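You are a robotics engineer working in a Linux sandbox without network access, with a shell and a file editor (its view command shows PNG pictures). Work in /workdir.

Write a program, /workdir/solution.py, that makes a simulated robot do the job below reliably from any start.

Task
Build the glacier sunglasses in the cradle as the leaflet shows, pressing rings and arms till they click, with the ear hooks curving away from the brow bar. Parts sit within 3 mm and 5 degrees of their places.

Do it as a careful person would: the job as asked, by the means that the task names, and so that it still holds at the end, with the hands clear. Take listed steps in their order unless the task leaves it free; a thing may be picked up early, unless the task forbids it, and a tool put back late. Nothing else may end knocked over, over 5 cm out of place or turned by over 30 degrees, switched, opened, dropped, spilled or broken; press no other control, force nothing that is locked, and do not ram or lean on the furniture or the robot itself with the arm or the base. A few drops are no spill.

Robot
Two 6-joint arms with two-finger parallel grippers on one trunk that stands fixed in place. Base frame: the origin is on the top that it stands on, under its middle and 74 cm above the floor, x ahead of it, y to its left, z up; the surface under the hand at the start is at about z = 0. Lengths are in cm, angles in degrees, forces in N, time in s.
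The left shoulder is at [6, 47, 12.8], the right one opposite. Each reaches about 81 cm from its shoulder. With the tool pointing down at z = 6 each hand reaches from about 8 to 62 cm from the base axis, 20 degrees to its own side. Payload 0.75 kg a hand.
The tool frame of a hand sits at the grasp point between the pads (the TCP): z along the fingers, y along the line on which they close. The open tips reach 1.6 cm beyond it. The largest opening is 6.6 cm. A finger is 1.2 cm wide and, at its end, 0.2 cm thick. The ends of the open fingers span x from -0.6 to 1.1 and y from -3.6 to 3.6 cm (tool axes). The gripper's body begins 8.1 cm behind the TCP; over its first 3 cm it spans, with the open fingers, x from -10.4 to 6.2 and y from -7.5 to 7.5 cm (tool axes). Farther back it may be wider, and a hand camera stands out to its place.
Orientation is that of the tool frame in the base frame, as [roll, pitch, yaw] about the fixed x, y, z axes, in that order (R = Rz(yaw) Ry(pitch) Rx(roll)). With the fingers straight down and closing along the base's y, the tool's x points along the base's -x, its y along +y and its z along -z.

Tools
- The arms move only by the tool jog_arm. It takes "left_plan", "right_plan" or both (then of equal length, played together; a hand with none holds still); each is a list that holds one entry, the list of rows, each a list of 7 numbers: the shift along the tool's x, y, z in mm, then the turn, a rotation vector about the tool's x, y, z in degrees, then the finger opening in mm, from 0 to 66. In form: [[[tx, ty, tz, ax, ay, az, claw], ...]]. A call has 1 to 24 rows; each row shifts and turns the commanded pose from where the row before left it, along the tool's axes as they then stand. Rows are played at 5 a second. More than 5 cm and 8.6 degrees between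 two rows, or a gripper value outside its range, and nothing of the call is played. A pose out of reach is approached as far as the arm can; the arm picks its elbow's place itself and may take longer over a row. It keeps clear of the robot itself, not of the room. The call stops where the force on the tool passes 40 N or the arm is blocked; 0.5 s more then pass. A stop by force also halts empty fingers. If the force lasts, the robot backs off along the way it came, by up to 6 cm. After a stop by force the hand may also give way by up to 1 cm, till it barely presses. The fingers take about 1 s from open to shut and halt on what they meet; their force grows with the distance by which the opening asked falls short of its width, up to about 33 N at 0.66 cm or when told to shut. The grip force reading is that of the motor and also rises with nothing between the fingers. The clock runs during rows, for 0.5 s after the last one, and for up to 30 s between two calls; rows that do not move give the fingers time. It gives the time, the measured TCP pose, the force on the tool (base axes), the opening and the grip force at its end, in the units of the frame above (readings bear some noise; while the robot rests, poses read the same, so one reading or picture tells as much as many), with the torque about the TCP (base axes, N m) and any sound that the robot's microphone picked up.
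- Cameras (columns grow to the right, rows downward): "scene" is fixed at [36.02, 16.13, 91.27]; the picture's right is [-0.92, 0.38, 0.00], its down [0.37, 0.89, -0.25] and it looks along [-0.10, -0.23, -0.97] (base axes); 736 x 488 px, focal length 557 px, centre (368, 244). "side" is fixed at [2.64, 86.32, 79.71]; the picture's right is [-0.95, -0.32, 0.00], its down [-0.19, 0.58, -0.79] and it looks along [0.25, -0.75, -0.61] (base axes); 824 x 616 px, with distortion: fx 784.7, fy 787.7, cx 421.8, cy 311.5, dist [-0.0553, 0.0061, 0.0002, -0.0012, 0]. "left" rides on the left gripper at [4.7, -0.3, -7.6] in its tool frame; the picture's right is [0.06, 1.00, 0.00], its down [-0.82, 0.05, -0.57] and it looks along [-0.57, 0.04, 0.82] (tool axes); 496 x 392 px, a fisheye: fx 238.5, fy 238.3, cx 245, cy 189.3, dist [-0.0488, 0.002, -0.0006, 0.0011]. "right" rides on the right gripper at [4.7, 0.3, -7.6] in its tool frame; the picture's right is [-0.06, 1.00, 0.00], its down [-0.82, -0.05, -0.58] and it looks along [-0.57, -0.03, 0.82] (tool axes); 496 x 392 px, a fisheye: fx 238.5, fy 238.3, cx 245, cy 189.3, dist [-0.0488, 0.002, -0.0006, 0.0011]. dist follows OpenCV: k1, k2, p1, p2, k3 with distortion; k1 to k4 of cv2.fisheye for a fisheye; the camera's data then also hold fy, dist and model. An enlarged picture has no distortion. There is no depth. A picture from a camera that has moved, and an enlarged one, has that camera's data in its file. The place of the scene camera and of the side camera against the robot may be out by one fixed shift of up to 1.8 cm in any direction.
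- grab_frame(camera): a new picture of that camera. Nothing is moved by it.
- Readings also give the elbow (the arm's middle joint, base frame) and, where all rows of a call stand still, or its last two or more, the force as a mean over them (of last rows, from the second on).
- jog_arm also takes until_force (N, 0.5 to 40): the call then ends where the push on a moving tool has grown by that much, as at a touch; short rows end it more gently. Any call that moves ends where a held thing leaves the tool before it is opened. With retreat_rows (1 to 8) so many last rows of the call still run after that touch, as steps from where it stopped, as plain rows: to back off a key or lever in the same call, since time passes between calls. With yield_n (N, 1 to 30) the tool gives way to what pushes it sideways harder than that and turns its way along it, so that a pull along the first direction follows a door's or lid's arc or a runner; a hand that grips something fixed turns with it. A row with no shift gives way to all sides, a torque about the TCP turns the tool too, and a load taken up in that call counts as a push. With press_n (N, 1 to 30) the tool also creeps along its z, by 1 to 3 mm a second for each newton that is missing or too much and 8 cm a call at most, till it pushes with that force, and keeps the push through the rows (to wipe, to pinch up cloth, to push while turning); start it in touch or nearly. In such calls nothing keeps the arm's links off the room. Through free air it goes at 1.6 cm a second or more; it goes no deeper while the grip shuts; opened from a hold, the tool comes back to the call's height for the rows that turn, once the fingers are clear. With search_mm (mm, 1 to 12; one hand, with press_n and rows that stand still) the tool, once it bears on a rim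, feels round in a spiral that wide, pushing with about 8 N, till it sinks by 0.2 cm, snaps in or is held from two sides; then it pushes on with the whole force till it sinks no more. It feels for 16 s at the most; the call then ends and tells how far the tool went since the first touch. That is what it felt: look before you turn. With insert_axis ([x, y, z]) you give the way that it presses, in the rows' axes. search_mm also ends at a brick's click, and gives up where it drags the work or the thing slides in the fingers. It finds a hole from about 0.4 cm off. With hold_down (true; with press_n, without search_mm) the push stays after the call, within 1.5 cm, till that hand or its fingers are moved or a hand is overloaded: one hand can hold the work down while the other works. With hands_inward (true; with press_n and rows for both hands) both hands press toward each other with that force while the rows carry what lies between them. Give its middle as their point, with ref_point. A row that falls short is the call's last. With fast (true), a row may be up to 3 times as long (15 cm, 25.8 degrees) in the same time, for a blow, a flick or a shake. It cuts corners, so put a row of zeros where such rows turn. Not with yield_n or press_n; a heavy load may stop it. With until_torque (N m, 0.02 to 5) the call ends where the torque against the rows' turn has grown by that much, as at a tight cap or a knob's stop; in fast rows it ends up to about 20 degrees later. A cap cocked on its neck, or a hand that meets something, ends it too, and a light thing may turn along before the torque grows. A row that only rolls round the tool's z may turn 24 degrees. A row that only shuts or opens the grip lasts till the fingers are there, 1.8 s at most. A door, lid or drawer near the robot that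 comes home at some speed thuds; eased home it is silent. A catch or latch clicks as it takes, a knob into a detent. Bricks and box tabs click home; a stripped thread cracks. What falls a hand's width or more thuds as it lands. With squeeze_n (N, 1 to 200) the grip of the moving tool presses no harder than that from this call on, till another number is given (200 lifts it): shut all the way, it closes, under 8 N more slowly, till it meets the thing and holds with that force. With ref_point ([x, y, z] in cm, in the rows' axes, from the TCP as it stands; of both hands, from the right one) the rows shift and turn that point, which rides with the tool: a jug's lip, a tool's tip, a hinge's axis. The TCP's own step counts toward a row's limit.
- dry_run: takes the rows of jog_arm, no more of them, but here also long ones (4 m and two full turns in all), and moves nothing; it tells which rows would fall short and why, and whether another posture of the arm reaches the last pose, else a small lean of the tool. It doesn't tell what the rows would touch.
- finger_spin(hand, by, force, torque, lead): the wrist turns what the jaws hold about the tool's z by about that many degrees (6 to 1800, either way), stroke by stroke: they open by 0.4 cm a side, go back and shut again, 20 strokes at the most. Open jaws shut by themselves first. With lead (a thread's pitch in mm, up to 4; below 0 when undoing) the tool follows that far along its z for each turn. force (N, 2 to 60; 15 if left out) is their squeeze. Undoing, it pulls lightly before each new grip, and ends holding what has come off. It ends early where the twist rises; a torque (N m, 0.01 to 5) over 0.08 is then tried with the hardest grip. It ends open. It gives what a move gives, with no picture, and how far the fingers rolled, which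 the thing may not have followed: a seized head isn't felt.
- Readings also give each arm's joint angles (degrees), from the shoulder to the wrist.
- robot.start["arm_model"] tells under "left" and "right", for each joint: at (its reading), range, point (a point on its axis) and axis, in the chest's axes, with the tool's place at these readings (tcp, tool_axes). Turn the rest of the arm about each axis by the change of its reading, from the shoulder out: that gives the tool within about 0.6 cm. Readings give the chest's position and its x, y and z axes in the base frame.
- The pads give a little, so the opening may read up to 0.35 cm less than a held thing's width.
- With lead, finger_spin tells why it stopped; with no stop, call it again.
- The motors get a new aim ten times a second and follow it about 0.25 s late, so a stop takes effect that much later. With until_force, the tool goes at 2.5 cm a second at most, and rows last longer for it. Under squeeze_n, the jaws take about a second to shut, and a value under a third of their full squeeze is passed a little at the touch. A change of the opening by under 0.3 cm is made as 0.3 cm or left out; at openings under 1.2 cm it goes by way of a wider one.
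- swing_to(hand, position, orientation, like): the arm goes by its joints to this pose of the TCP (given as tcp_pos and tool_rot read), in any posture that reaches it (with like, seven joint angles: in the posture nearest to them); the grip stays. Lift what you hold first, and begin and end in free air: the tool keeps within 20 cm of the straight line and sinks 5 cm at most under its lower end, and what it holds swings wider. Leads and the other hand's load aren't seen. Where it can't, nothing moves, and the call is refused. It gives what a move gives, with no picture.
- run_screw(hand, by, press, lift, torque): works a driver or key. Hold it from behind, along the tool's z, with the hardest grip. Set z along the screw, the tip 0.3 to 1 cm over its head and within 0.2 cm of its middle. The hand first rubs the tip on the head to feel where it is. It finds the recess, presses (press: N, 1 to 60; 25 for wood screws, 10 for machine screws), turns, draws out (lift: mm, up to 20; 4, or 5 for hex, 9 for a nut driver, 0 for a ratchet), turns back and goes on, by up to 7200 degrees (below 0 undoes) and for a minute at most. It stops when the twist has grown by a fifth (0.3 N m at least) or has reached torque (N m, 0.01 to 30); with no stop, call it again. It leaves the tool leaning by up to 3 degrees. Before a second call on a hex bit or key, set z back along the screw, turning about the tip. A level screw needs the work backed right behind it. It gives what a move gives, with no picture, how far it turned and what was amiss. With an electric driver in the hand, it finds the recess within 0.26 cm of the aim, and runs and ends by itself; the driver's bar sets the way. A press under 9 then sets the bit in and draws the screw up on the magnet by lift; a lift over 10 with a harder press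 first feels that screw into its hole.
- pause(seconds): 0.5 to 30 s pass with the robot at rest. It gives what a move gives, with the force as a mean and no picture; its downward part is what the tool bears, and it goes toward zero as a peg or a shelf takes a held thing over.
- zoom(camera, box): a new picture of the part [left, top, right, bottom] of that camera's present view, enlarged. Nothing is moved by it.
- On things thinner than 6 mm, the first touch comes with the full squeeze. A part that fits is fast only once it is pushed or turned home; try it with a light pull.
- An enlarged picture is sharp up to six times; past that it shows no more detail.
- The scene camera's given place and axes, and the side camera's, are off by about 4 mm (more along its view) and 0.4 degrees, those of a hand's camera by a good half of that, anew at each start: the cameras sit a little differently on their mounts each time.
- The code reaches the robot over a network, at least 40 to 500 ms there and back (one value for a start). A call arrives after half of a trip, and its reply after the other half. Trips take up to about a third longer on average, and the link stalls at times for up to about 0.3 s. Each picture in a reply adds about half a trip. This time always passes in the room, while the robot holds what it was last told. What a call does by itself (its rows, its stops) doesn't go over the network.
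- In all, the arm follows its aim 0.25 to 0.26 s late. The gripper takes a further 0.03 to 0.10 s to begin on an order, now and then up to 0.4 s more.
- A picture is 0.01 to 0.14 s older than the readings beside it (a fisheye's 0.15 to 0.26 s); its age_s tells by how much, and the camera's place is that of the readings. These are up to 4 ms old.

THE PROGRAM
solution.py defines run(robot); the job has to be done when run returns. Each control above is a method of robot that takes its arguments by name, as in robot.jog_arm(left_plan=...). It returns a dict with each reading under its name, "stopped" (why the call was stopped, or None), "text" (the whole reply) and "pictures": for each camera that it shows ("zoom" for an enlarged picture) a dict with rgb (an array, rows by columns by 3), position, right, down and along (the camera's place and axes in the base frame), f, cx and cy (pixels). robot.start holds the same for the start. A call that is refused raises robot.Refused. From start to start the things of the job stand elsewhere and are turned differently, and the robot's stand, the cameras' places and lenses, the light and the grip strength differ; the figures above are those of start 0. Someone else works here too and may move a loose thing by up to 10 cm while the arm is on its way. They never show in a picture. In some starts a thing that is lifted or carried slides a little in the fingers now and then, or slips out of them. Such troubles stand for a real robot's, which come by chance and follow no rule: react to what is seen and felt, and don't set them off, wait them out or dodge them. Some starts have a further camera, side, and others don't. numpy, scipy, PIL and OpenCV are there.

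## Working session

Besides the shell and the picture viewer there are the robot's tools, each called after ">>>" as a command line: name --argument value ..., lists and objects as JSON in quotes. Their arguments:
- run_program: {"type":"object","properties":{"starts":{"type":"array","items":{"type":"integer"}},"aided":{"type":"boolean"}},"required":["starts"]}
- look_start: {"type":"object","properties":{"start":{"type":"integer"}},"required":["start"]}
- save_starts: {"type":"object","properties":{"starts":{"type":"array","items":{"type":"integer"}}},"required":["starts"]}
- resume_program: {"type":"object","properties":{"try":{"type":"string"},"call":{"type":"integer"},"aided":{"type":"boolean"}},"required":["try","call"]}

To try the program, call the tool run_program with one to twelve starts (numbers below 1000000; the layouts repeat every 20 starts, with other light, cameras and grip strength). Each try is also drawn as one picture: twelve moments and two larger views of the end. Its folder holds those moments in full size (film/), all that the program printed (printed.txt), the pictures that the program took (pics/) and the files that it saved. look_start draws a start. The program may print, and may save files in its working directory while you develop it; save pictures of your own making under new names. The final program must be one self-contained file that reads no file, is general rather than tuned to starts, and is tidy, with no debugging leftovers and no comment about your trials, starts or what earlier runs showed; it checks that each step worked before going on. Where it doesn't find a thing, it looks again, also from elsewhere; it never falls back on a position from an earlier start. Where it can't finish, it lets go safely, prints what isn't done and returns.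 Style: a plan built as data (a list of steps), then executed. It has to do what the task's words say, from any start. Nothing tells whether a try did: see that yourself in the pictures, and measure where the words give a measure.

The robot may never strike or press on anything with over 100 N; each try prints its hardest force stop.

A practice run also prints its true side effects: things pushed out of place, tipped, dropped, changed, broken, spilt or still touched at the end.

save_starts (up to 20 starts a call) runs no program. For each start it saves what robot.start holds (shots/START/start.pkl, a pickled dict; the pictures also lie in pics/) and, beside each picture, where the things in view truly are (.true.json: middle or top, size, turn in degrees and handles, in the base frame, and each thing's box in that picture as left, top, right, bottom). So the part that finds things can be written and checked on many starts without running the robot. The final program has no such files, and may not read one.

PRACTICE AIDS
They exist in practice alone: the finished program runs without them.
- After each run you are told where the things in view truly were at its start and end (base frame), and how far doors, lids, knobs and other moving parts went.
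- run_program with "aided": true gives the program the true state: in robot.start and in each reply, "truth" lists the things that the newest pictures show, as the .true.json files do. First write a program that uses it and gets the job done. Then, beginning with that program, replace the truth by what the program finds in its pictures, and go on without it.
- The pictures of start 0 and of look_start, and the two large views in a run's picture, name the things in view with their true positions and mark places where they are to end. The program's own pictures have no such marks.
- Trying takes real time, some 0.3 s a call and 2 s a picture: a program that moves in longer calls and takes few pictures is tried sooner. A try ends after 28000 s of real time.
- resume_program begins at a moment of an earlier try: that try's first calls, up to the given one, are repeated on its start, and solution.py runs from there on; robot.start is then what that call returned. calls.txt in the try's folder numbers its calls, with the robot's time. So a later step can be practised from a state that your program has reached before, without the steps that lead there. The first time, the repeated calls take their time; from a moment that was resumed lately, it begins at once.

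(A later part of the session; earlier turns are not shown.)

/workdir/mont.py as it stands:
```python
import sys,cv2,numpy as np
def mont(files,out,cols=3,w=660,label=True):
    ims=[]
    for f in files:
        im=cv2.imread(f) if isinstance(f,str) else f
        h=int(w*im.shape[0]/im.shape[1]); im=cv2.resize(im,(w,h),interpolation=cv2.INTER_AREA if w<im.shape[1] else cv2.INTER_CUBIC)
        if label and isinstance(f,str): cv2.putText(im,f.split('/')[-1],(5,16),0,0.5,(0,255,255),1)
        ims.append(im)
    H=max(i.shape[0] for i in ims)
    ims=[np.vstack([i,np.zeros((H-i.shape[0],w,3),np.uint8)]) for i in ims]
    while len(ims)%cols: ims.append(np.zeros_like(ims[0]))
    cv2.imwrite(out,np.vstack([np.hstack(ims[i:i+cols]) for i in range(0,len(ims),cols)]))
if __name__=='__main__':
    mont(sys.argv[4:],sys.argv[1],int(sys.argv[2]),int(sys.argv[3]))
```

>>> run_program --starts '[20,21,22,23,26,27,28,31,33,37,38,39]' --aided true

```text
start 20: the program ran to its end; ended at 2103 s after 1218 calls; force stops 0; side effects: none; picture: runs/018_start20/film.png
truly, at the start (base frame, cm): glacier frame middle [41.5, 16.2, 2.1], turned -90.0 degrees; dark lens middle [31.0, 21.2, 1.9], turned -90.0 degrees; side shield middle [40.8, -8.0, 2.1], turned -126.0 degrees; ear hook middle [41.1, -20.3, 3.7], turned -90.0 degrees; dark lens middle [31.0, 12.2, 1.9], turned -90.0 degrees; side shield middle [38.8, -12.8, 2.1], turned 121.0 degrees; ear hook middle [41.1, -24.8, 3.7], turned -90.0 degrees; lens ring middle [31.0, -13.8, 1.9], turned -90.0 degrees; temple arm middle [42.7, 2.8, 6.4], turned -90.0 degrees; lens ring middle [31.0, -22.8, 1.9], turned -90.0 degrees; temple arm middle [42.7, -3.2, 6.4], turned -90.0 degrees; frame cradle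 middle [33.0, -0.3, 1.9], turned -90.0 degrees; small parts board middle [35.5, -0.3, 1.7], turned -90.0 degrees; glacier sunglasses leaflet middle [59.2, 1.2, 13.3], turned -93.0 degrees
truly, at the end (base frame, cm): glacier frame middle [32.7, -0.4, 3.2], turned -90.0 degrees; dark lens middle [32.7, -4.0, 2.9], turned -92.0 degrees; side shield middle [33.5, -7.4, 5.3], turned -90.0 degrees; ear hook middle [32.5, -7.4, 14.8], turned -91.0 degrees; dark lens middle [32.7, 3.2, 2.9], turned -90.0 degrees; side shield middle [33.5, 6.7, 5.3], turned 91.0 degrees; ear hook middle [32.4, 6.7, 14.8], turned -89.0 degrees; lens ring middle [32.6, 3.2, 3.3], turned -93.0 degrees; temple arm middle [33.4, 6.7, 8.8], turned -89.0 degrees; lens ring middle [32.7, -4.0, 3.3], turned -92.0 degrees; temple arm middle [33.5, -7.4, 8.8], turned -91.0 degrees; frame cradle middle [32.8, -0.3, 1.9], turned -91.0 degrees; orange cloth middle [35.6, -57.7, 2.0], its own corners [[30.0, -52.7, 0.1], [26.5, -59.2, 0.8], [45.3, -60.9, 0.1], [40.4, -48.5, 0.1]], 23% lying open; purple t-shirt middle [38.3, 58.3, 4.8], its own corners (two of the hem, then the upper outer ends) [[37.4, 67.7, 0.8], [40.1, 57.3, 0.6], [25.3, 66.4, 1.6], [44.2, 65.2, 0.5]], the middle of its top edge [35.0, 47.3, 0.9], 12% lying open; small parts board middle [35.1, -0.5, 1.7], turned -91.0 degrees; laundry tray middle [36.0, 57.5, 2.5], turned 180.0 degrees
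left shield: the shield is not in its place
The sunglasses are built.

start 21: the program ran to its end; ended at 2619 s after 1442 calls; force stops 0; side effects: none; picture: runs/018_start21/film.png
truly, at the start (base frame, cm): glacier frame middle [39.2, 21.7, 2.2], turned -34.0 degrees; dark lens middle [31.0, 26.2, 1.9], turned -90.0 degrees; side shield middle [41.9, 3.8, 2.1], turned 92.0 degrees; ear hook middle [41.1, -15.3, 3.7], turned -90.0 degrees; dark lens middle [31.0, 17.2, 1.9], turned -90.0 degrees; side shield middle [41.5, -10.3, 2.1], turned -90.0 degrees; ear hook middle [41.1, -19.8, 3.7], turned -90.0 degrees; lens ring middle [31.0, -8.8, 1.9], turned -90.0 degrees; temple arm middle [42.7, 7.8, 6.4], turned -90.0 degrees; lens ring middle [31.0, -17.8, 1.9], turned -90.0 degrees; temple arm middle [42.7, 1.8, 6.4], turned -90.0 degrees; frame cradle middle [33.0, 4.7, 1.9], turned -90.0 degrees; small parts board middle [35.5, 4.7, 1.7], turned -90.0 degrees; glacier sunglasses leaflet middle [59.6, 9.5, 13.3], turned -91.0 degrees; orange cloth middle [35.6, -52.7, 2.0], its own corners [[30.0, -47.7, 0.1], [26.5, -54.2, 0.8], [45.3, -55.9, 0.1], [40.4, -43.5, 0.1]], 23% lying open
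truly, at the end (base frame, cm): glacier frame middle [31.8, 5.1, 3.2], turned -88.0 degrees; dark lens middle [32.0, 1.5, 2.9], turned -143.0 degrees; side shield middle [32.4, 12.3, 5.3], turned 93.0 degrees; ear hook middle [32.0, -1.9, 14.8], turned -88.0 degrees; dark lens middle [31.7, 8.7, 2.9], turned -87.0 degrees; side shield middle [32.9, -1.8, 5.3], turned -88.0 degrees; ear hook middle [31.4, 12.2, 14.8], turned -88.0 degrees; lens ring middle [31.7, 8.7, 3.3], turned -101.0 degrees; temple arm middle [32.4, 12.2, 8.8], turned -87.0 degrees; lens ring middle [32.0, 1.5, 3.3], turned -88.0 degrees; temple arm middle [32.9, -1.9, 8.8], turned -88.0 degrees; frame cradle middle [31.9, 5.2, 1.9], turned -89.0 degrees; purple t-shirt middle [38.3, 63.3, 4.8], its own corners (two of the hem, then the upper outer ends) [[37.4, 72.7, 0.8], [40.1, 62.3, 0.6], [25.3, 71.4, 1.6], [44.2, 70.2, 0.5]], the middle of its top edge [35.0, 52.3, 0.9], 12% lying open; orange cloth middle [35.6, -52.7, 2.0], its own corners [[30.0, -47.7, 0.1], [26.5, -54.2, 0.8], [45.3, -55.9, 0.1], [40.4, -43.5, 0.1]], 23% lying open; laundry tray middle [36.0, 62.5, 2.5], turned 180.0 degrees; small parts board middle [34.6, 5.1, 1.7], turned -90.0 degrees
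left lens: the lens is not where it was
The sunglasses are built.

start 22: the program ran to its end; ended at 3992 s after 2182 calls; force stops 0; side effects: none; picture: runs/018_start22/film.png
truly, at the start (base frame, cm): glacier frame middle [38.9, 17.2, 2.1], turned -29.0 degrees; dark lens middle [31.0, 21.2, 2.0], turned -90.0 degrees; side shield middle [39.9, -10.0, 2.1], turned 12.0 degrees; ear hook middle [41.1, -20.3, 3.7], turned -90.0 degrees; dark lens middle [31.0, 12.2, 1.9], turned -90.0 degrees; side shield middle [41.5, -15.3, 2.1], turned -90.0 degrees; ear hook middle [41.1, -24.8, 3.7], turned -90.0 degrees; lens ring middle [31.0, -13.8, 1.9], turned -90.0 degrees; temple arm middle [42.7, 2.8, 6.4], turned -90.0 degrees; lens ring middle [31.0, -22.8, 1.9], turned -90.0 degrees; temple arm middle [42.7, -3.2, 6.4], turned -90.0 degrees; frame cradle middle [33.0, -0.3, 1.9], turned -90.0 degrees; small parts board middle [35.5, -0.3, 1.7], turned -90.0 degrees; glacier sunglasses leaflet middle [59.0, -2.2, 13.3], turned -90.0 degrees
truly, at the end (base frame, cm): glacier frame middle [30.7, 1.0, 3.2], turned -81.0 degrees; dark lens middle [31.2, -2.6, 2.9], turned -134.0 degrees; side shield middle [32.7, -5.8, 5.3], turned 99.0 degrees; ear hook middle [31.6, -6.0, 14.8], turned -82.0 degrees; dark lens middle [30.1, 4.5, 2.9], turned -148.0 degrees; side shield middle [30.4, 8.0, 5.3], turned -80.0 degrees; ear hook middle [29.4, 7.8, 14.8], turned -80.0 degrees; lens ring middle [30.1, 4.5, 3.3], turned -86.0 degrees; temple arm middle [30.3, 8.0, 8.8], turned -80.0 degrees; lens ring middle [31.3, -2.6, 3.3], turned -81.0 degrees; temple arm middle [32.6, -5.9, 8.8], turned -82.0 degrees; frame cradle middle [30.6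, 0.9, 1.9], turned -82.0 degrees; purple t-shirt middle [38.2, 58.3, 4.8], its own corners (two of the hem, then the upper outer ends) [[37.4, 67.7, 0.8], [40.1, 57.3, 0.6], [25.3, 66.4, 1.6], [44.2, 65.3, 0.5]], the middle of its top edge [35.0, 47.3, 0.9], 12% lying open; small parts board middle [33.8, 0.4, 1.7], turned -89.0 degrees; orange cloth middle [35.7, -57.7, 2.0], its own corners [[30.0, -52.7, 0.1], [26.6, -59.2, 0.8], [45.3, -60.8, 0.1], [40.5, -48.5, 0.1]], 23% lying open; laundry tray middle [36.0, 57.5, 2.5], turned -180.0 degrees
left lens: the frame is not where it was
right lens: the lens slipped out of the left hand
right lens: the hands can not take the wedged lens and the frame together
right lens: the hands can not take the wedged lens and the frame together
right lens: the lens slipped out of the left hand
right lens: the lens is not in its place
frame: the fingers did not close on the frame
left shield: the shield is not in its place
The sunglasses are built.

start 23: the program ran to its end; ended at 2322 s after 1345 calls; force stops 0; side effects: none; picture: runs/018_start23/film.png
truly, at the start (base frame, cm): glacier frame middle [38.8, 26.2, 2.0], turned 91.0 degrees; dark lens middle [31.0, 26.2, 1.9], turned -90.0 degrees; side shield middle [47.6, 11.3, 0.5], turned -39.0 degrees; ear hook middle [41.1, -15.3, 3.7], turned -90.0 degrees; dark lens middle [31.0, 17.2, 1.9], turned -90.0 degrees; side shield middle [44.7, -2.8, 2.1], turned -26.0 degrees; ear hook middle [41.1, -19.8, 3.7], turned -90.0 degrees; lens ring middle [31.0, -8.8, 1.9], turned -90.0 degrees; temple arm middle [42.7, 7.8, 6.4], turned -90.0 degrees; lens ring middle [31.0, -17.8, 1.9], turned -90.0 degrees; temple arm middle [42.7, 1.8,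 6.4], turned -90.0 degrees; frame cradle middle [33.0, 4.7, 1.9], turned -90.0 degrees; small parts board middle [35.5, 4.7, 1.7], turned -90.0 degrees; glacier sunglasses leaflet middle [59.4, 7.7, 13.3], turned -91.0 degrees; purple t-shirt middle [38.2, 63.3, 4.8], its own corners (two of the hem, then the upper outer ends) [[37.4, 72.7, 0.8], [40.1, 62.3, 0.6], [25.3, 71.4, 1.6], [44.2, 70.3, 0.5]], the middle of its top edge [35.0, 52.3, 0.9], 12% lying open
truly, at the end (base frame, cm): glacier frame middle [32.9, 4.6, 3.2], turned -88.0 degrees; dark lens middle [33.0, 1.0, 2.9], turned -97.0 degrees; side shield middle [33.8, -2.4, 5.3], turned 91.0 degrees; ear hook middle [32.9, -2.5, 14.8], turned -88.0 degrees; dark lens middle [32.7, 8.2, 2.9], turned -96.0 degrees; side shield middle [33.4, 11.6, 5.3], turned -88.0 degrees; ear hook middle [32.5, 11.6, 14.8], turned -88.0 degrees; lens ring middle [32.8, 8.2, 3.3], turned -91.0 degrees; temple arm middle [33.5, 11.7, 8.8], turned -88.0 degrees; lens ring middle [33.0, 1.0, 3.3], turned -90.0 degrees; temple arm middle [33.9, -2.4, 8.8], turned -88.0 degrees; frame cradle middle [32.9, 4.6, 1.9], turned -90.0 degrees; orange cloth middle [35.7, -52.7, 2.0], its own corners [[30.0, -47.7, 0.1], [26.6, -54.2, 0.8], [45.3, -55.8, 0.1], [40.5, -43.5, 0.1]], 23% lying open; purple t-shirt middle [38.2, 63.3, 4.8], its own corners (two of the hem, then the upper outer ends) [[37.4, 72.7, 0.8], [40.1, 62.3, 0.6], [25.3, 71.4, 1.6], [44.2, 70.3, 0.5]], the middle of its top edge [35.0, 52.3, 0.9], 12% lying open; small parts board middle [35.3, 4.7, 1.7], turned -90.0 degrees; laundry tray middle [36.0, 62.5, 2.5], turned -180.0 degrees
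left ring: the ring does not go straight down
left ring: the ring does not go straight down
left ring: the ring does not go straight down
left ring: the ring does not go straight down
The sunglasses are built.

start 26: the program ran to its end; ended at 1936 s after 1143 calls; force stops 0; side effects: none; picture: runs/018_start26/film.png
truly, at the start (base frame, cm): glacier frame middle [40.5, 16.5, 1.9], turned 68.0 degrees; dark lens middle [31.0, 16.2, 1.9], turned -90.0 degrees; side shield middle [40.7, -13.8, 2.1], turned 150.0 degrees; ear hook middle [41.1, -25.3, 3.7], turned -90.0 degrees; dark lens middle [31.0, 7.2, 1.9], turned -90.0 degrees; side shield middle [45.4, -20.7, 2.1], turned 41.0 degrees; ear hook middle [41.1, -29.8, 3.7], turned -90.0 degrees; lens ring middle [31.0, -18.8, 1.9], turned -90.0 degrees; temple arm middle [42.7, -2.2, 6.4], turned -90.0 degrees; lens ring middle [31.0, -27.8, 1.9], turned -90.0 degrees; temple arm middle [42.7, -8.2, 6.4], turned -90.0 degrees; frame cradle middle [33.0, -5.3, 1.9], turned -90.0 degrees; small parts board middle [35.5, -5.3, 1.7], turned -90.0 degrees; glacier sunglasses leaflet middle [59.3, -4.9, 13.3], turned -91.0 degrees; purple t-shirt middle [38.2, 53.3, 4.8], its own corners (two of the hem, then the upper outer ends) [[37.4, 62.7, 0.8], [40.1, 52.3, 0.6], [25.3, 61.4, 1.6], [44.2, 60.3, 0.5]], the middle of its top edge [35.0, 42.3, 0.9], 12% lying open
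truly, at the end (base frame, cm): glacier frame middle [32.4, -5.4, 3.2], turned -92.0 degrees; dark lens middle [32.2, -9.0, 2.9], turned -94.0 degrees; side shield middle [32.9, -12.5, 5.3], turned 88.0 degrees; ear hook middle [32.5, 1.7, 14.8], turned -93.0 degrees; dark lens middle [32.6, -1.8, 2.9], turned -93.0 degrees; side shield middle [33.5, 1.6, 5.3], turned 88.0 degrees; ear hook middle [31.9, -12.4, 14.8], turned -92.0 degrees; lens ring middle [32.6, -1.8, 3.3], turned -93.0 degrees; temple arm middle [32.9, -12.5, 8.8], turned -92.0 degrees; lens ring middle [32.3, -9.0, 3.3], turned -98.0 degrees; temple arm middle [33.5, 1.6, 8.8], turned -93.0 degrees; frame cradle middle [32.5, -5.5, 1.9], turned -91.0 degrees; orange cloth middle [35.7, -62.7, 2.0], its own corners [[30.0, -57.7, 0.1], [26.6, -64.2, 0.8], [45.3, -65.8, 0.1], [40.5, -53.5, 0.1]], 23% lying open; purple t-shirt middle [38.2, 53.3, 4.8], its own corners (two of the hem, then the upper outer ends) [[37.4, 62.7, 0.8], [40.1, 52.3, 0.6], [25.3, 61.4, 1.6], [44.2, 60.3, 0.5]], the middle of its top edge [35.0, 42.3, 0.9], 12% lying open; small parts board middle [35.0, -5.7, 1.7], turned -91.0 degrees; laundry tray middle [36.0, 52.5, 2.5], turned -180.0 degrees
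The sunglasses are built.

start 27: the program ran to its end; ended at 2517 s after 1276 calls; force stops 0; side effects: none; picture: runs/018_start27/film.png
truly, at the start (base frame, cm): glacier frame middle [38.5, 18.7, 2.1], turned -56.0 degrees; dark lens middle [31.0, 21.2, 1.9], turned -90.0 degrees; side shield middle [47.5, -12.5, 0.6], turned 60.0 degrees; ear hook middle [41.1, -20.3, 3.7], turned -90.0 degrees; dark lens middle [31.0, 12.2, 1.9], turned -90.0 degrees; side shield middle [43.6, 5.5, 2.1], turned -105.0 degrees; ear hook middle [41.1, -24.8, 3.7], turned -90.0 degrees; lens ring middle [31.0, -13.8, 1.9], turned -90.0 degrees; temple arm middle [42.7, 2.8, 6.4], turned -90.0 degrees; lens ring middle [31.0, -22.8, 1.9], turned -90.0 degrees; temple arm middle [42.7, -3.2, 6.4], turned -90.0 degrees; frame cradle middle [33.0, -0.3, 1.9], turned -90.0 degrees; small parts board middle [35.5, -0.3, 1.7], turned -90.0 degrees; glacier sunglasses leaflet middle [59.5, -0.9, 13.3], turned -92.0 degrees
truly, at the end (base frame, cm): glacier frame middle [32.6, -0.3, 3.2], turned -92.0 degrees; dark lens middle [32.5, -3.9, 2.9], turned -92.0 degrees; side shield middle [33.2, -7.4, 5.3], turned 87.0 degrees; ear hook middle [32.2, -7.4, 14.8], turned -93.0 degrees; dark lens middle [32.7, 3.2, 2.9], turned -92.0 degrees; side shield middle [33.7, 6.7, 5.3], turned -92.0 degrees; ear hook middle [32.7, 6.7, 14.8], turned -91.0 degrees; lens ring middle [32.7, 3.3, 3.3], turned -93.0 degrees; temple arm middle [33.7, 6.7, 8.8], turned -91.0 degrees; lens ring middle [32.5, -3.9, 3.3], turned -91.0 degrees; temple arm middle [33.2, -7.4, 8.8], turned -93.0 degrees; frame cradle middle [32.6, -0.3, 1.9], turned -91.0 degrees; purple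 t-shirt middle [38.2, 58.3, 4.8], its own corners (two of the hem, then the upper outer ends) [[37.4, 67.7, 0.8], [40.1, 57.3, 0.6], [25.3, 66.4, 1.6], [44.2, 65.3, 0.5]], the middle of its top edge [35.0, 47.3, 0.9], 12% lying open; orange cloth middle [35.7, -57.7, 2.0], its own corners [[30.0, -52.7, 0.1], [26.6, -59.2, 0.8], [45.3, -60.8, 0.1], [40.5, -48.5, 0.1]], 23% lying open; laundry tray middle [36.0, 57.5, 2.5], turned -180.0 degrees; small parts board middle [35.0, -0.5, 1.7], turned -91.0 degrees
right lens: the lens does not go straight down
The sunglasses are built.

start 28: the program ran to its end; ended at 1941 s after 1119 calls; force stops 0; side effects: none; picture: runs/018_start28/film.png
truly, at the start (base frame, cm): glacier frame middle [40.5, 20.7, 2.0], turned -105.0 degrees; dark lens middle [31.0, 21.2, 1.9], turned -90.0 degrees; side shield middle [45.4, -3.2, 2.1], turned 172.0 degrees; ear hook middle [41.1, -20.3, 3.7], turned -90.0 degrees; dark lens middle [31.0, 12.2, 1.9], turned -90.0 degrees; side shield middle [42.2, -12.6, 2.1], turned -109.0 degrees; ear hook middle [41.1, -24.8, 3.7], turned -90.0 degrees; lens ring middle [31.0, -13.8, 1.9], turned -90.0 degrees; temple arm middle [42.7, 2.8, 6.4], turned -90.0 degrees; lens ring middle [31.0, -22.8, 1.9], turned -90.0 degrees; temple arm middle [42.7, -3.2, 6.4], turned -90.0 degrees; frame cradle middle [33.0, -0.3, 1.9], turned -90.0 degrees; small parts board middle [35.5, -0.3, 1.7], turned -90.0 degrees; glacier sunglasses leaflet middle [58.9, 4.4, 13.3], turned -90.0 degrees
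truly, at the end (base frame, cm): glacier frame middle [32.6, -0.7, 3.2], turned -90.0 degrees; dark lens middle [32.6, -4.3, 2.9], turned -91.0 degrees; side shield middle [33.4, 6.3, 5.3], turned -90.0 degrees; ear hook middle [32.3, -7.8, 14.8], turned -90.0 degrees; dark lens middle [32.6, 2.9, 2.9], turned -91.0 degrees; side shield middle [33.3, -7.8, 5.3], turned -91.0 degrees; ear hook middle [32.4, 6.3, 14.8], turned -90.0 degrees; lens ring middle [32.6, 2.9, 3.3], turned -93.0 degrees; temple arm middle [33.4, 6.4, 8.8], turned -90.0 degrees; lens ring middle [32.5, -4.3, 3.3], turned -91.0 degrees; temple arm middle [33.3, -7.7, 8.8], turned -91.0 degrees; frame cradle middle [32.6, -0.6, 1.9], turned -91.0 degrees; orange cloth middle [35.7, -57.7, 2.0], its own corners [[30.0, -52.7, 0.1], [26.6, -59.2, 0.8], [45.3, -60.8, 0.1], [40.5, -48.5, 0.1]], 23% lying open; purple t-shirt middle [38.2, 58.3, 4.8], its own corners (two of the hem, then the upper outer ends) [[37.4, 67.7, 0.8], [40.1, 57.3, 0.6], [25.3, 66.4, 1.6], [44.2, 65.3, 0.5]], the middle of its top edge [35.0, 47.3, 0.9], 12% lying open; small parts board middle [35.0, -0.7, 1.7], turned -91.0 degrees; laundry tray middle [36.0, 57.5, 2.5], turned -180.0 degrees
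The sunglasses are built.

start 31: the program ran to its end; ended at 3049 s after 1373 calls; force stops 0; side effects: none; picture: runs/018_start31/film.png
truly, at the start (base frame, cm): glacier frame middle [42.4, 21.7, 1.9], turned -95.0 degrees; dark lens middle [31.0, 21.2, 1.9], turned -90.0 degrees; side shield middle [41.5, -10.3, 2.1], turned -90.0 degrees; ear hook middle [41.1, -20.3, 3.7], turned -90.0 degrees; dark lens middle [31.0, 12.2, 1.9], turned -90.0 degrees; side shield middle [48.1, -9.4, 0.5], turned -107.0 degrees; ear hook middle [41.1, -24.8, 3.7], turned -90.0 degrees; lens ring middle [31.0, -13.8, 1.9], turned -90.0 degrees; temple arm middle [42.7, 2.8, 6.4], turned -90.0 degrees; lens ring middle [31.0, -22.8, 1.9], turned -90.0 degrees; temple arm middle [42.7, -3.2, 6.4], turned -90.0 degrees; frame cradle middle [33.0, -0.3, 1.9], turned -90.0 degrees; small parts board middle [35.5, -0.3, 1.7], turned -90.0 degrees; glacier sunglasses leaflet middle [59.4, -1.8, 13.3], turned -89.0 degrees; orange cloth middle [35.6, -57.7, 2.0], its own corners [[30.0, -52.7, 0.1], [26.5, -59.2, 0.8], [45.3, -60.9, 0.1], [40.4, -48.5, 0.1]], 23% lying open
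truly, at the end (base frame, cm): glacier frame middle [32.6, -0.5, 3.2], turned -92.0 degrees; dark lens middle [32.5, -4.1, 2.9], turned -89.0 degrees; side shield middle [33.6, 6.5, 5.3], turned -91.0 degrees; ear hook middle [32.2, -7.5, 14.8], turned -93.0 degrees; dark lens middle [32.7, 3.1, 2.9], turned -103.0 degrees; side shield middle [33.1, -7.6, 5.3], turned 87.0 degrees; ear hook middle [32.6, 6.6, 14.8], turned -91.0 degrees; lens ring middle [32.7, 3.1, 3.3], turned -91.0 degrees; temple arm middle [33.6, 6.5, 8.8], turned -91.0 degrees; lens ring middle [32.5, -4.1, 3.3], turned -92.0 degrees; temple arm middle [33.2, -7.6, 8.8], turned -93.0 degrees; frame cradle middle [32.7, -0.6, 1.9], turned -91.0 degrees; orange cloth middle [35.6, -57.7, 2.0], its own corners [[30.0, -52.7, 0.1], [26.5, -59.2, 0.8], [45.3, -60.9, 0.1], [40.4, -48.5, 0.1]], 23% lying open; purple t-shirt middle [38.3, 58.3, 4.8], its own corners (two of the hem, then the upper outer ends) [[37.4, 67.7, 0.8], [40.1, 57.3, 0.6], [25.3, 66.4, 1.6], [44.2, 65.2, 0.5]], the middle of its top edge [35.0, 47.3, 0.9], 12% lying open; small parts board middle [35.1, -0.7, 1.7], turned -91.0 degrees; laundry tray middle [36.0, 57.5, 2.5], turned 180.0 degrees
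left lens: the lens is not in its place
left lens: the lens is not in its place
The sunglasses are built.

start 33: the program ran to its end; ended at 2542 s after 1428 calls; force stops 0; side effects: none; picture: runs/018_start33/film.png
truly, at the start (base frame, cm): glacier frame middle [39.6, 19.1, 2.0], turned -162.0 degrees; dark lens middle [31.0, 21.2, 1.9], turned -90.0 degrees; side shield middle [42.9, -8.6, 2.1], turned -99.0 degrees; ear hook middle [41.1, -20.3, 3.7], turned -90.0 degrees; dark lens middle [31.0, 12.2, 1.9], turned -90.0 degrees; side shield middle [47.5, -15.6, 0.5], turned -97.0 degrees; ear hook middle [41.1, -24.8, 3.7], turned -90.0 degrees; lens ring middle [31.0, -13.8, 1.9], turned -90.0 degrees; temple arm middle [42.7, 2.8, 6.4], turned -90.0 degrees; lens ring middle [31.0, -22.8, 1.9], turned -90.0 degrees; temple arm middle [42.7, -3.2, 6.4], turned -90.0 degrees; frame cradle middle [33.0, -0.3, 1.9], turned -90.0 degrees; small parts board middle [35.5, -0.3, 1.7], turned -90.0 degrees; glacier sunglasses leaflet middle [59.5, 1.1, 13.3], turned -88.0 degrees
truly, at the end (base frame, cm): glacier frame middle [32.8, -0.5, 3.2], turned -89.0 degrees; dark lens middle [32.9, -4.1, 2.9], turned -89.0 degrees; side shield middle [33.4, 6.5, 5.3], turned -89.0 degrees; ear hook middle [32.7, -7.6, 14.8], turned -89.0 degrees; dark lens middle [32.7, 3.1, 2.9], turned -88.0 degrees; side shield middle [33.7, -7.5, 5.3], turned -90.0 degrees; ear hook middle [32.7, 9.4, 0.9], turned -161.0 degrees; lens ring middle [32.7, 3.1, 3.3], turned -80.0 degrees; temple arm middle [33.4, 6.6, 8.8], turned -89.0 degrees; lens ring middle [32.8, -4.1, 3.3], turned -90.0 degrees; temple arm middle [33.7, -7.5, 8.8], turned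 -89.0 degrees; frame cradle middle [32.8, -0.4, 1.9], turned -90.0 degrees; orange cloth middle [35.7, -57.7, 2.0], its own corners [[30.0, -52.7, 0.1], [26.6, -59.2, 0.8], [45.3, -60.8, 0.1], [40.5, -48.5, 0.1]], 23% lying open; purple t-shirt middle [38.2, 58.3, 4.8], its own corners (two of the hem, then the upper outer ends) [[37.4, 67.7, 0.8], [40.1, 57.3, 0.6], [25.3, 66.4, 1.6], [44.2, 65.3, 0.5]], the middle of its top edge [35.0, 47.3, 0.9], 12% lying open; small parts board middle [35.2, -0.4, 1.7], turned -90.0 degrees; laundry tray middle [36.0, 57.5, 2.5], turned -180.0 degrees
left ring: the ring is not in its place
left hook: the hook is not where it was
left hook: no grasp brings the hook to its place
left hook: no grasp brings the hook to its place
left hook: no grasp brings the hook to its place
left hook: no grasp brings the hook to its place
left hook: no grasp brings the hook to its place
left hook: no grasp brings the hook to its place
left hook: no grasp brings the hook to its place
Not done: left hook.

start 37: the program ran to its end; ended at 2973 s after 1532 calls; force stops 0; side effects: none; picture: runs/018_start37/film.png
truly, at the start (base frame, cm): glacier frame middle [39.2, 24.4, 2.1], turned -166.0 degrees; dark lens middle [31.0, 26.2, 1.9], turned -90.0 degrees; side shield middle [43.2, 5.1, 2.1], turned -99.0 degrees; ear hook middle [41.1, -15.3, 3.7], turned -90.0 degrees; dark lens middle [31.0, 17.2, 1.9], turned -90.0 degrees; side shield middle [41.5, -10.3, 2.1], turned -90.0 degrees; ear hook middle [41.1, -19.8, 3.7], turned -90.0 degrees; lens ring middle [31.0, -8.8, 1.9], turned -90.0 degrees; temple arm middle [42.7, 7.8, 6.4], turned -90.0 degrees; lens ring middle [31.0, -17.8, 1.9], turned -90.0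 degrees; temple arm middle [42.7, 1.8, 6.4], turned -90.0 degrees; frame cradle middle [33.0, 4.7, 1.9], turned -90.0 degrees; small parts board middle [35.5, 4.7, 1.7], turned -90.0 degrees; glacier sunglasses leaflet middle [58.5, 4.7, 13.3], turned -90.0 degrees
truly, at the end (base frame, cm): glacier frame middle [32.0, 2.6, 3.4], turned -124.0 degrees; dark lens middle [34.0, 5.6, 3.0], turned -122.0 degrees; side shield middle [36.5, 8.1, 5.3], turned -123.0 degrees; ear hook middle [41.0, -15.2, 3.7], turned -90.0 degrees; dark lens middle [30.1, -0.4, 3.3], turned -124.0 degrees; side shield middle [41.3, -10.2, 2.1], turned -90.0 degrees; ear hook middle [41.0, -19.7, 3.7], turned -90.0 degrees; lens ring middle [34.0, 5.6, 3.4], turned -122.0 degrees; temple arm middle [36.6, 8.3, 8.8], turned -123.0 degrees; lens ring middle [30.0, -0.3, 3.6], turned -122.0 degrees; temple arm middle [28.7, -3.4, 9.2], turned -124.0 degrees; frame cradle middle [32.9, 4.7, 1.9], turned -90.0 degrees; orange cloth middle [35.7, -52.7, 2.0], its own corners [[30.0, -47.7, 0.1], [26.6, -54.2, 0.8], [45.3, -55.8, 0.1], [40.5, -43.5, 0.1]], 23% lying open; purple t-shirt middle [38.2, 63.3, 4.8], its own corners (two of the hem, then the upper outer ends) [[37.4, 72.7, 0.8], [40.1, 62.3, 0.6], [25.3, 71.4, 1.6], [44.2, 70.3, 0.5]], the middle of its top edge [35.0, 52.3, 0.9], 12% lying open; small parts board middle [35.3, 4.8, 1.7], turned -90.0 degrees; laundry tray middle [36.0, 62.5, 2.5], turned -180.0 degrees
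left lens: the lens does not go straight down
left shield: a frame is not to be found
left shield: a frame is not to be found
left shield: a frame is not to be found
left shield: a frame is not to be found
left shield: a frame is not to be found
left shield: a frame is not to be found
left shield: a frame is not to be found
left shield: a frame is not to be found
Not done: frame, left lens, right lens, left ring, right ring, left arm, right arm, left shield, right shield, left hook, right hook.

start 38: the program ran to its end; ended at 3116 s after 1534 calls; force stops 0; side effects: none; picture: runs/018_start38/film.png
truly, at the start (base frame, cm): glacier frame middle [41.5, 11.2, 2.1], turned -90.0 degrees; dark lens middle [31.0, 16.2, 1.9], turned -90.0 degrees; side shield middle [47.4, -13.3, 0.6], turned 117.0 degrees; ear hook middle [41.1, -25.3, 3.7], turned -90.0 degrees; dark lens middle [31.0, 7.2, 1.9], turned -90.0 degrees; side shield middle [40.4, -13.0, 2.1], turned -177.0 degrees; ear hook middle [41.1, -29.8, 3.7], turned -90.0 degrees; lens ring middle [31.0, -18.8, 1.9], turned -90.0 degrees; temple arm middle [42.7, -2.2, 6.4], turned -90.0 degrees; lens ring middle [31.0, -27.8, 1.9], turned -90.0 degrees; temple arm middle [42.7, -8.2, 6.4], turned -90.0 degrees; frame cradle middle [33.0, -5.3, 1.9], turned -90.0 degrees; small parts board middle [35.5, -5.3, 1.7], turned -90.0 degrees; glacier sunglasses leaflet middle [59.2, -1.2, 13.3], turned -92.0 degrees
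truly, at the end (base frame, cm): glacier frame middle [32.7, -5.5, 3.2], turned -89.0 degrees; dark lens middle [32.6, -1.9, 2.9], turned -90.0 degrees; side shield middle [33.6, -12.6, 5.3], turned 91.0 degrees; ear hook middle [32.4, 1.5, 14.8], turned -90.0 degrees; dark lens middle [32.7, -9.1, 2.9], turned -87.0 degrees; side shield middle [33.3, 1.5, 5.3], turned 91.0 degrees; ear hook middle [32.6, -12.6, 14.8], turned -89.0 degrees; lens ring middle [32.6, -1.9, 3.3], turned -91.0 degrees; temple arm middle [33.3, 1.6, 8.8], turned -90.0 degrees; lens ring middle [32.7, -9.1, 3.3], turned -87.0 degrees; temple arm middle [33.6, -12.5, 8.8], turned -89.0 degrees; frame cradle middle [32.7, -5.5, 1.9], turned -91.0 degrees; orange cloth middle [35.7, -62.7, 2.0], its own corners [[30.0, -57.7, 0.1], [26.6, -64.2, 0.8], [45.3, -65.8, 0.1], [40.5, -53.5, 0.1]], 23% lying open; purple t-shirt middle [38.2, 53.3, 4.8], its own corners (two of the hem, then the upper outer ends) [[37.4, 62.7, 0.8], [40.1, 52.3, 0.6], [25.3, 61.4, 1.6], [44.2, 60.3, 0.5]], the middle of its top edge [35.0, 42.3, 0.9], 12% lying open; small parts board middle [35.1, -5.6, 1.7], turned -91.0 degrees; laundry tray middle [36.0, 52.5, 2.5], turned -180.0 degrees
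frame: the frame is not in its place
frame: the frame does not go straight down
frame: no grasp brings the frame to its place
left lens: the lens does not go straight down
The sunglasses are built.

start 39: the program ran to its end; ended at 2475 s after 1359 calls; force stops 0; side effects: none; picture: runs/018_start39/film.png
truly, at the start (base frame, cm): glacier frame middle [38.9, 21.4, 1.9], turned 109.0 degrees; dark lens middle [31.0, 21.2, 1.9], turned -90.0 degrees; side shield middle [47.5, -0.9, 0.5], turned 2.0 degrees; ear hook middle [41.1, -20.3, 3.7], turned -90.0 degrees; dark lens middle [31.0, 12.2, 1.9], turned -90.0 degrees; side shield middle [44.9, 8.7, 2.1], turned 78.0 degrees; ear hook middle [41.1, -24.8, 3.7], turned -90.0 degrees; lens ring middle [31.0, -13.8, 1.9], turned -90.0 degrees; temple arm middle [42.7, 2.8, 6.4], turned -90.0 degrees; lens ring middle [31.0, -22.8, 1.9], turned -90.0 degrees; temple arm middle [42.7, -3.2, 6.4], turned -90.0 degrees; frame cradle middle [33.0, -0.3, 1.9], turned -90.0 degrees; small parts board middle [35.5, -0.3, 1.7], turned -90.0 degrees; glacier sunglasses leaflet middle [59.0, -4.7, 13.3], turned -89.0 degrees
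truly, at the end (base frame, cm): glacier frame middle [32.8, -0.3, 3.2], turned -92.0 degrees; dark lens middle [32.7, -3.9, 2.9], turned -91.0 degrees; side shield middle [33.4, -7.4, 5.3], turned -93.0 degrees; ear hook middle [32.5, -7.3, 14.8], turned -92.0 degrees; dark lens middle [33.0, 3.2, 2.9], turned -92.0 degrees; side shield middle [33.9, 6.6, 5.3], turned 89.0 degrees; ear hook middle [32.8, 6.7, 14.8], turned -91.0 degrees; lens ring middle [32.9, 3.3, 3.3], turned -91.0 degrees; temple arm middle [33.8, 6.7, 8.8], turned -91.0 degrees; lens ring middle [32.7, -3.9, 3.3], turned -92.0 degrees; temple arm middle [33.4, -7.4, 8.8], turned -92.0 degrees; frame cradle middle [32.8, -0.3, 1.9], turned -90.0 degrees; orange cloth middle [35.6, -57.7, 2.0], its own corners [[30.0, -52.7, 0.1], [26.5, -59.2, 0.8], [45.3, -60.9, 0.1], [40.4, -48.5, 0.1]], 23% lying open; purple t-shirt middle [38.3, 58.3, 4.8], its own corners (two of the hem, then the upper outer ends) [[37.4, 67.7, 0.8], [40.1, 57.3, 0.6], [25.3, 66.4, 1.6], [44.2, 65.2, 0.5]], the middle of its top edge [35.0, 47.3, 0.9], 12% lying open; small parts board middle [35.2, -0.4, 1.7], turned -90.0 degrees; laundry tray middle [36.0, 57.5, 2.5], turned 180.0 degrees
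frame: the frame is not in its place
The sunglasses are built.
```

```bash
cd /workdir; grep -v "cand" runs/018_start37/dev.txt | awk '/#### left shield/{p=1} p' | head -70 | cut -c1-210
```

```text
#### left shield @770 t=1444
 =first_leg@770 shield 1.4 left w0.9/0 goal
 =first_leg@770 shield 4.6 right w0.9/0 halt [-12.00 -6.00 0.00 | 0.0 0.0 180.0]
 =first_leg@770 shield 1.4 left w0.9/0 goal
grip@773 shield [10.23 0.38 0.62 | -0.0 0.2 -9.1]
  look@781 t=1475 0.3s l[0.44 -0.03 -0.02 | 0.3 0.0 0.1] bo83/85 cr16/17 ri17/22 ri10/13 ar13/13 fr27/33 sh68/74
 =behold@781 shield [10.22 0.35 0.63 | -0.6 -0.4 -9.1] TRUE 10.1 0.5 2.1 yaw -9 tilt 0 ERR 0.1 -0.1 0.0
  look@793 t=1513 0.3s l[0.09 0.01 0.03 | 0.0 -0.1 0.1] bo76/76 ri11/16 fr16/22 sh70/81 sh10/10
 =behold@793 shield [10.24 0.35 0.64 | -0.3 -0.3 -9.1] TRUE 10.1 0.5 2.1 yaw -9 tilt 0 ERR 0.1 -0.1 0.0
 =advance@801 -1.0 0.10 True F4 w2.05 c4
 =grip@803 [0.01 -0.00 0.19 | 0.0 -0.1 -0.0] F7 w0.86 c4
 =advance@809 1.0 2.00 True F-1 w0.86 c4
  look@812 t=1554 0.3s l[0.08 0.01 0.02 | -0.0 -0.1 -0.0] bo80/87 cr14/14 ri11/12 fr12/13 sh64/77 sh10/10
 =behold@812 shield [-0.00 -0.00 -0.20 | 0.1 0.1 -0.1] TRUE 10.3 0.4 4.3 yaw -9 tilt 0 ERR 0.1 -0.1 0.1
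  look@817 t=1560 0.4s l[0.08 -0.03 -0.14 | 0.1 0.1 -0.0] bo119/129 cr129/203 ri47/57 ri35/38 ar12/13 ar15/15 fr62/86 sh64/71
 =behold@817 shield [0.01 -0.00 -0.23 | 0.1 -0.1 -0.1] TRUE 0.9 7.0 18.3 yaw 0 tilt 1 ERR 0.1 -0.0 0.2
  look@826 t=1575 0.6s l[0.04 0.03 -0.01 | 0.0 0.0 0.0] r[0.15 0.12 -0.06 | 0.3 0.5 0.3] bo220/245 cr150/226 ri50/67 ri33/37 ar54/68 ar21/21 fr69/93 sh113/117
 =behold@826 shield [-0.01 0.00 -0.18 | 0.1 -0.1 -0.1] TRUE 0.7 7.1 17.5 yaw 0 tilt 1 ERR 0.0 -0.1 0.2
  look@838 t=1608 0.6s l[0.01 0.01 0.02 | 0.1 0.0 -0.1] r[-0.02 0.01 -0.02 | -0.1 0.0 0.0] bo204/220 cr148/203 ri67/86 ri10/12 ar24/26 fr60/82 sh111/129 ar59/64
 =behold@838 shield [-0.02 0.01 -0.18 | 0.2 0.1 -0.1] TRUE 0.8 7.1 15.9 yaw 0 tilt 1 ERR 0.0 -0.0 0.2
 =line_up@838 2 [-0.03 -0.01 10.74 | 0.2 -0.1 0.2]
 =advance@844 -1.0 2.00 True F5 w0.86 c4
  look@847 t=1624 0.4s l[0.01 0.00 -0.03 | 0.0 0.0 0.0] bo98/103 cr127/195 ri52/63 ri26/29 ar20/20 fr70/91 sh65/72
 =behold@847 shield [0.00 0.00 -0.21 | 0.2 0.3 -0.1] TRUE 0.7 7.2 13.9 yaw 1 tilt 1 ERR 0.1 -0.1 0.1
 =advance@852 -1.0 2.00 True F4 w0.86 c4
  look@855 t=1637 0.4s l[0.02 0.01 -0.03 | 0.0 0.1 0.1] bo93/95 cr134/194 ri72/96 ri21/24 ar15/22 ar22/22 fr57/86 sh60/67
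 =behold@855 shield [0.02 0.00 -0.24 | 0.2 0.2 -0.1] TRUE 0.7 7.2 11.7 yaw 0 tilt 1 ERR 0.1 -0.1 0.2
 =advance@859 -1.0 2.00 True F4 w0.86 c4
  look@862 t=1648 0.9s l[-0.00 0.00 -0.03 | -0.1 -0.0 -0.0] bo82/85 cr123/172 ri88/105 ri17/20 ar33/57 ar19/19 fr64/87 sh48/63
 =behold@862 shield [0.03 0.00 -0.27 | 0.2 -0.1 -0.1] TRUE 0.7 7.3 9.5 yaw 0 tilt 1 ERR 0.1 -0.1 0.2
 =advance@866 -1.0 2.00 True F3 w0.86 c4
  look@869 t=1659 0.4s l[0.03 -0.00 0.01 | -0.0 -0.0 0.0] bo75/77 cr113/164 ri80/91 ri15/23 ar44/65 ar14/14 fr60/77 sh46/64
 =behold@869 shield [0.04 0.00 -0.29 | 0.2 -0.2 -0.1] TRUE 0.6 7.2 7.4 yaw 1 tilt 0 ERR 0.2 -0.1 0.2
 =advance@872 -1.0 1.28 True F5 w0.86 c4
  look@875 t=1667 0.4s l[-0.01 -0.01 -0.00 | 0.0 0.2 0.0] bo63/65 cr110/157 ri67/75 ri17/21 ar61/67 ar12/12 fr55/71 sh48/69
 =behold@875 shield [0.06 -0.00 -0.32 | 0.1 -0.5 -0.2] TRUE 0.6 7.2 5.9 yaw 1 tilt 0 ERR 0.1 -0.1 0.3
 =advance@879 -1.0 0.68 True F7 w0.86 c4
 =ease [0.76 7.13 4.07 | 0.2 0.0 0.9] F4 w0.86 c4
let_go@880 left F4 w0.86 c4
 =advance@885 1.0 1.00 True F-4 w2.24 c4
 =advance@888 1.0 1.50 True F-3 w6.59 c4
  look@893 t=1688 0.7s l[-0.01 0.05 -0.07 | -0.0 0.0 0.0] r[0.06 0.08 -0.01 | -0.1 0.1 -0.0] bo108/118 cr236/286 ri95/120 ri18/21 ar57/62 ar15/15 fr59/79 sh49/60
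 =behold@893 shield [-0.02 0.03 0.89 | -0.3 0.1 0.2] TRUE 0.6 7.2 5.3 yaw 1 tilt 0 ERR 0.1 -0.1 0.4
 =gauge@893 shield [-0.01 0.03 0.93 | -0.2 0.4 0.3] TRUE 0.6 7.2 5.3 yaw 1 tilt 0 ERR 0.2 -0.1 0.4
DONE left shield [-0.01 0.03 0.93 | -0.2 0.4 0.3] TRUE 0.6 7.2 5.3 yaw 1 tilt 0 ERR 0.2 -0.1 0.4
search@893 frame missed 0
examine@893 frame [ 0.03 -0.09  3.2 ]
  look@899 t=1702 0.2s r[-0.00 0.13 -0.02 | 0.1 0.3 0.0] bo66/70 cr32/92
  look@902 t=1704 0.3s r[0.08 0.05 0.07 | 0.2 -0.2 -0.1] bo130/143 cr142/284
  look@906 t=1711 0.0s r[0.28 -0.02 -0.23 | -0.2 -0.0 -0.1] bo70/80 cr33/54
  look@909 t=1712 0.2s r[0.05 -0.01 -0.01 | -0.0 -0.1 0.1] bo127/154 cr94/172
 =examine@909 False [0.07 -0.30 3.16 | -177.0 -1.5 1.8] TRUE 0.0 0.1 3.2 yaw 2 tilt 0 ERR 0.1 -0.4 -0.6
  look@916 t=1729 0.4s l[0.18 0.07 -0.02 | 0.1 0.3 -0.2] r[0.11 -0.01 0.08 | -0.1 0.2 0.1] bo113/128 cr66/135 ho11/11 ho10/11 sh10/11
  look@923 t=1747 0.4s l[-0.00 -0.09 -0.07 | 0.1 0.1 -0.2] r[0.03 0.04 -0.08 | -0.2 0.3 0.1] bo110/119 cr33/86 ho14/14 ho13/13 sh11/11
examine@923 frame [-2.88 21.16  1.54]
  look@929 t=1767 0.1s l[0.11 0.00 -0.06 | 0.0 0.1 -0.0] bo58/63 cr19/40
  look@932 t=1768 0.2s l[0.05 -0.01 -0.03 | 0.0 -0.1 0.1] bo139/147 cr21/39
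  look@937 t=1778 0.1s l[0.18 -0.07 0.01 | 0.2 0.0 -0.1] bo60/72 cr6/13
  look@940 t=1779 0.3s l[0.04 0.02 -0.06 | 0.1 0.1 -0.1] bo131/165 cr19/41
 =examine@940 False [-2.96 19.02 0.73 | -8.8 -7.8 3.3] TRUE 0.0 0.1 3.2 yaw 2 tilt 0 ERR -3.0 19.0 -1.9
  look@947 t=1793 0.3s l[0.05 0.02 -0.04 | 0.1 0.1 -0.2] r[0.03 0.01 0.02 | 0.1 0.1 -0.1] bo96/111 cr26/63
  look@954 t=1810 0.4s l[0.06 0.02 -0.06 | 0.1 0.2 0.1] r[0.04 0.10 -0.06 | -0.3 0.2 -0.0] bo94/109 cr45/86 sh11/11
PRINT 954 left shield: a frame is not to be found
search@955 frame missed 0
examine@955 frame [-3.04 19.11  1.31]
  look@962 t=1834 0.1s l[0.15 -0.01 -0.05 | -0.0 0.0 0.0] bo55/64 cr20/44
  look@965 t=1836 0.2s l[0.05 -0.01 -0.03 | 0.1 -0.1 0.1] bo138/146 cr32/64
  look@970 t=1845 0.1s l[0.17 -0.03 -0.00 | 0.3 -0.1 -0.0] bo66/76 cr5/17
  look@973 t=1847 0.3s l[0.03 0.01 -0.03 | -0.0 0.1 -0.1] bo145/176 cr21/61
 =examine@973 False [-3.37 18.87 0.49 | -3.7 -3.2 2.7] TRUE 0.0 0.1 3.2 yaw 2 tilt 0 ERR -3.4 18.8 -2.1
```

```bash
cd /workdir && grep -v "cand" runs/018_start33/dev.txt | awk '/#### left hook/{p=1} p' | head -48 | cut -c1-210
```

```text
#### left hook @1129 t=2006
 =first_leg@1129 hook 2.7 right w0.7/52 goal
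 =first_leg@1129 hook 1.7 right w0.9/40 goal
 =first_leg@1129 hook 1.7 right w0.9/40 goal
grip@1132 hook [9.20 -24.52 1.51 | 0.1 -2.0 0.2]
  look@1137 t=2025 0.3s r[0.09 -0.17 0.06 | -0.3 -0.1 -0.0] bo95/97 cr18/27 ho52/58 ho89/97 fr8/11
 =behold@1137 hook [9.18 -24.59 1.51 | -0.2 -2.5 -0.1] TRUE 8.1 -24.5 3.7 yaw 0 tilt 3 ERR 0.1 -0.1 -0.0
  look@1143 t=2037 0.5s r[0.04 0.01 0.03 | -0.1 -0.2 0.0] bo102/110 ho38/42 ho74/78
 =behold@1143 hook [9.18 -24.62 1.54 | -0.5 -2.5 -0.0] TRUE 8.1 -24.5 3.7 yaw 0 tilt 3 ERR 0.1 -0.1 -0.0
 =advance@1148 -1.0 0.26 True F4 w2.06 c4
 =grip@1150 [-0.12 -0.03 0.05 | 0.0 -0.3 -0.0] F3 w0.88 c4
 =advance@1155 1.0 1.80 True F-5 w0.88 c4
  look@1158 t=2064 1.1s r[-0.01 0.04 -0.00 | -0.2 -0.1 0.1] bo85/92 ho35/64
 =behold@1158 hook [0.12 0.01 -0.32 | -0.2 2.8 0.2] TRUE 8.6 -24.3 5.9 yaw 0 tilt 2 ERR 0.0 -0.4 0.2
  look@1163 t=2073 0.1s r[0.04 0.04 0.01 | -0.0 0.1 -0.0] bo94/96 ar15/16 ho54/73
 =behold@1163 hook [0.18 0.01 -0.40 | -0.3 3.5 0.3] TRUE -0.4 7.3 19.2 yaw 1 tilt 3 ERR 0.1 -0.4 0.2
  look@1171 t=2082 0.6s l[0.15 -0.01 -0.07 | 0.0 0.1 0.1] r[0.05 0.00 0.04 | -0.0 0.1 -0.0] bo206/211 cr72/105 ri46/61 ar97/118 ar35/35 ho71/108 fr44/52 sh28/37 sh18/23 ri18/29
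 =behold@1171 hook [0.11 0.00 -0.28 | -0.5 9.5 0.5] TRUE -0.2 7.4 17.8 yaw 1 tilt 3 ERR 0.2 -0.2 0.3
  look@1183 t=2115 0.6s l[0.04 0.01 -0.00 | 0.1 -0.0 -0.0] r[0.05 0.01 0.02 | 0.0 -0.2 0.0] bo189/196 cr71/106 ri44/58 ar113/133 ar23/25 ho82/124 fr47/55 sh28/32 sh12/15 ri20/30
 =behold@1183 hook [0.11 0.00 -0.24 | -0.8 10.1 0.7] TRUE -0.3 7.1 17.1 yaw 1 tilt 8 ERR 0.1 -0.2 0.2
  look@1194 t=2144 0.6s l[0.01 -0.01 -0.00 | 0.0 0.0 -0.0] r[0.02 -0.02 0.02 | -0.0 0.0 0.0] bo190/197 cr67/104 ri49/65 ar113/130 ar19/22 ho90/129 fr47/53 sh28/31 sh15/16 ri20/29
 =behold@1194 hook [0.11 0.00 -0.23 | -1.0 10.5 0.8] TRUE -0.4 7.1 16.8 yaw 1 tilt 8 ERR 0.2 -0.2 0.2
 =line_up@1194 2 [-0.02 0.01 2.09 | -0.2 0.3 -0.2]
 =advance@1204 -1.0 2.09 True F4 w0.87 c4
 =ease [0.64 7.00 12.68 | 0.1 0.1 1.1] F4 w0.87 c4
let_go@1204 right F4 w0.87 c4
 =advance@1209 0.6 1.00 True F-4 w2.27 c4
 =advance@1212 0.6 1.50 True F-2 w6.59 c4
  look@1217 t=2172 2.0s l[-0.00 0.02 -0.01 | 0.1 -0.0 0.0] r[0.02 0.04 -0.00 | 0.0 -0.1 -0.0] bo175/182 cr96/144 ri46/65 ar75/75 ar18/18 ho3/170 fr50/58 sh26/29 sh30/32 ri15/27
PRINT 1217 left hook: the hook is not where it was
#### right hook @1218 t=2176
 =first_leg@1218 hook 0.0 right w0.7/0 goal
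grip@1220 hook [9.18 -20.03 1.52 | 0.1 -2.5 0.1]
  look@1227 t=2192 0.2s r[0.28 -0.07 0.01 | -0.0 -0.5 0.3] bo44/46 cr9/13 ho85/85
 =behold@1227 hook [9.15 -20.05 1.55 | 0.0 -2.1 -0.1] TRUE 8.1 -20.0 3.7 yaw 0 tilt 3 ERR 0.1 -0.1 0.0
  look@1233 t=2203 0.2s r[-0.00 0.00 -0.01 | -0.1 -0.1 -0.0] bo40/42 cr10/10 ho90/90
 =behold@1233 hook [9.17 -20.06 1.57 | -0.2 -1.5 0.1] TRUE 8.1 -20.0 3.7 yaw 0 tilt 3 ERR 0.1 -0.1 0.1
 =advance@1236 -1.0 0.17 True F4 w1.90 c4
 =grip@1238 [-0.08 0.01 0.15 | -0.0 -0.2 -0.0] F5 w0.60 c4
 =advance@1243 1.0 1.80 True F-7 w0.60 c4
  look@1246 t=2223 0.3s r[0.19 -0.12 0.01 | -0.1 -0.1 -0.2] bo38/38 cr9/10 ho83/91 fr13/15 ri6/10
 =behold@1246 hook [0.10 0.00 -0.19 | 0.1 -0.9 -0.1] TRUE 8.3 -19.9 5.6 yaw 1 tilt 3 ERR 0.2 -0.0 0.1
  look@1251 t=2230 0.4s r[0.10 -0.00 -0.10 | 0.0 0.1 0.2] bo102/104 cr108/156 ri29/32 ar11/18 ho82/87 ho0/14 fr20/29 sh6/11 ri25/29
 =behold@1251 hook [0.13 0.00 -0.21 | 0.2 -1.8 -0.1] TRUE -0.3 -7.1 19.5 yaw 1 tilt 2 ERR 0.3 -0.2 0.2
  look@1259 t=2240 2.0s l[-0.01 0.03 -0.08 | -0.2 0.1 -0.2] r[0.00 -0.02 -0.01 | -0.0 0.1 0.1] bo194/198 cr103/217 ri54/62 ar66/78 ho76/83 ho0/27 fr53/82 sh22/27 ri31/37
 =behold@1259 hook [0.06 -0.00 -0.13 | 0.1 -0.1 -0.1] TRUE -0.2 -7.0 17.8 yaw 0 tilt 3 ERR 0.1 -0.1 0.0
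  look@1270 t=2269 0.7s l[0.01 -0.00 -0.02 | 0.0 -0.0 0.0] r[-0.01 -0.01 -0.00 | 0.1 -0.1 -0.0] bo177/181 cr116/204 ri83/92 ar82/91 ho75/83 ho0/23 fr51/75 sh31/38 sh10/11 ri17/18
 =behold@1270 hook [0.05 -0.01 -0.10 | 0.1 0.0 -0.1] TRUE -0.1 -7.1 16.9 yaw 1 tilt 1 ERR 0.1 -0.2 0.1
```

```bash
cd /workdir && cat fv.py | head -20; python fv.py 018_start33 4 400 1143 1158 1163 1171
```

```text
import sys,glob
from mont import mont
run=sys.argv[1]; cols=int(sys.argv[2]); w=int(sys.argv[3]); fs=[]
for a in sys.argv[4:]:
    n,_,k=a.partition('_'); fs+=sorted(glob.glob(f'runs/{run}/fits/{int(n):04d}_{k or "*"}.jpg'))
mont(fs,'pics/m1.png',cols,w)
```

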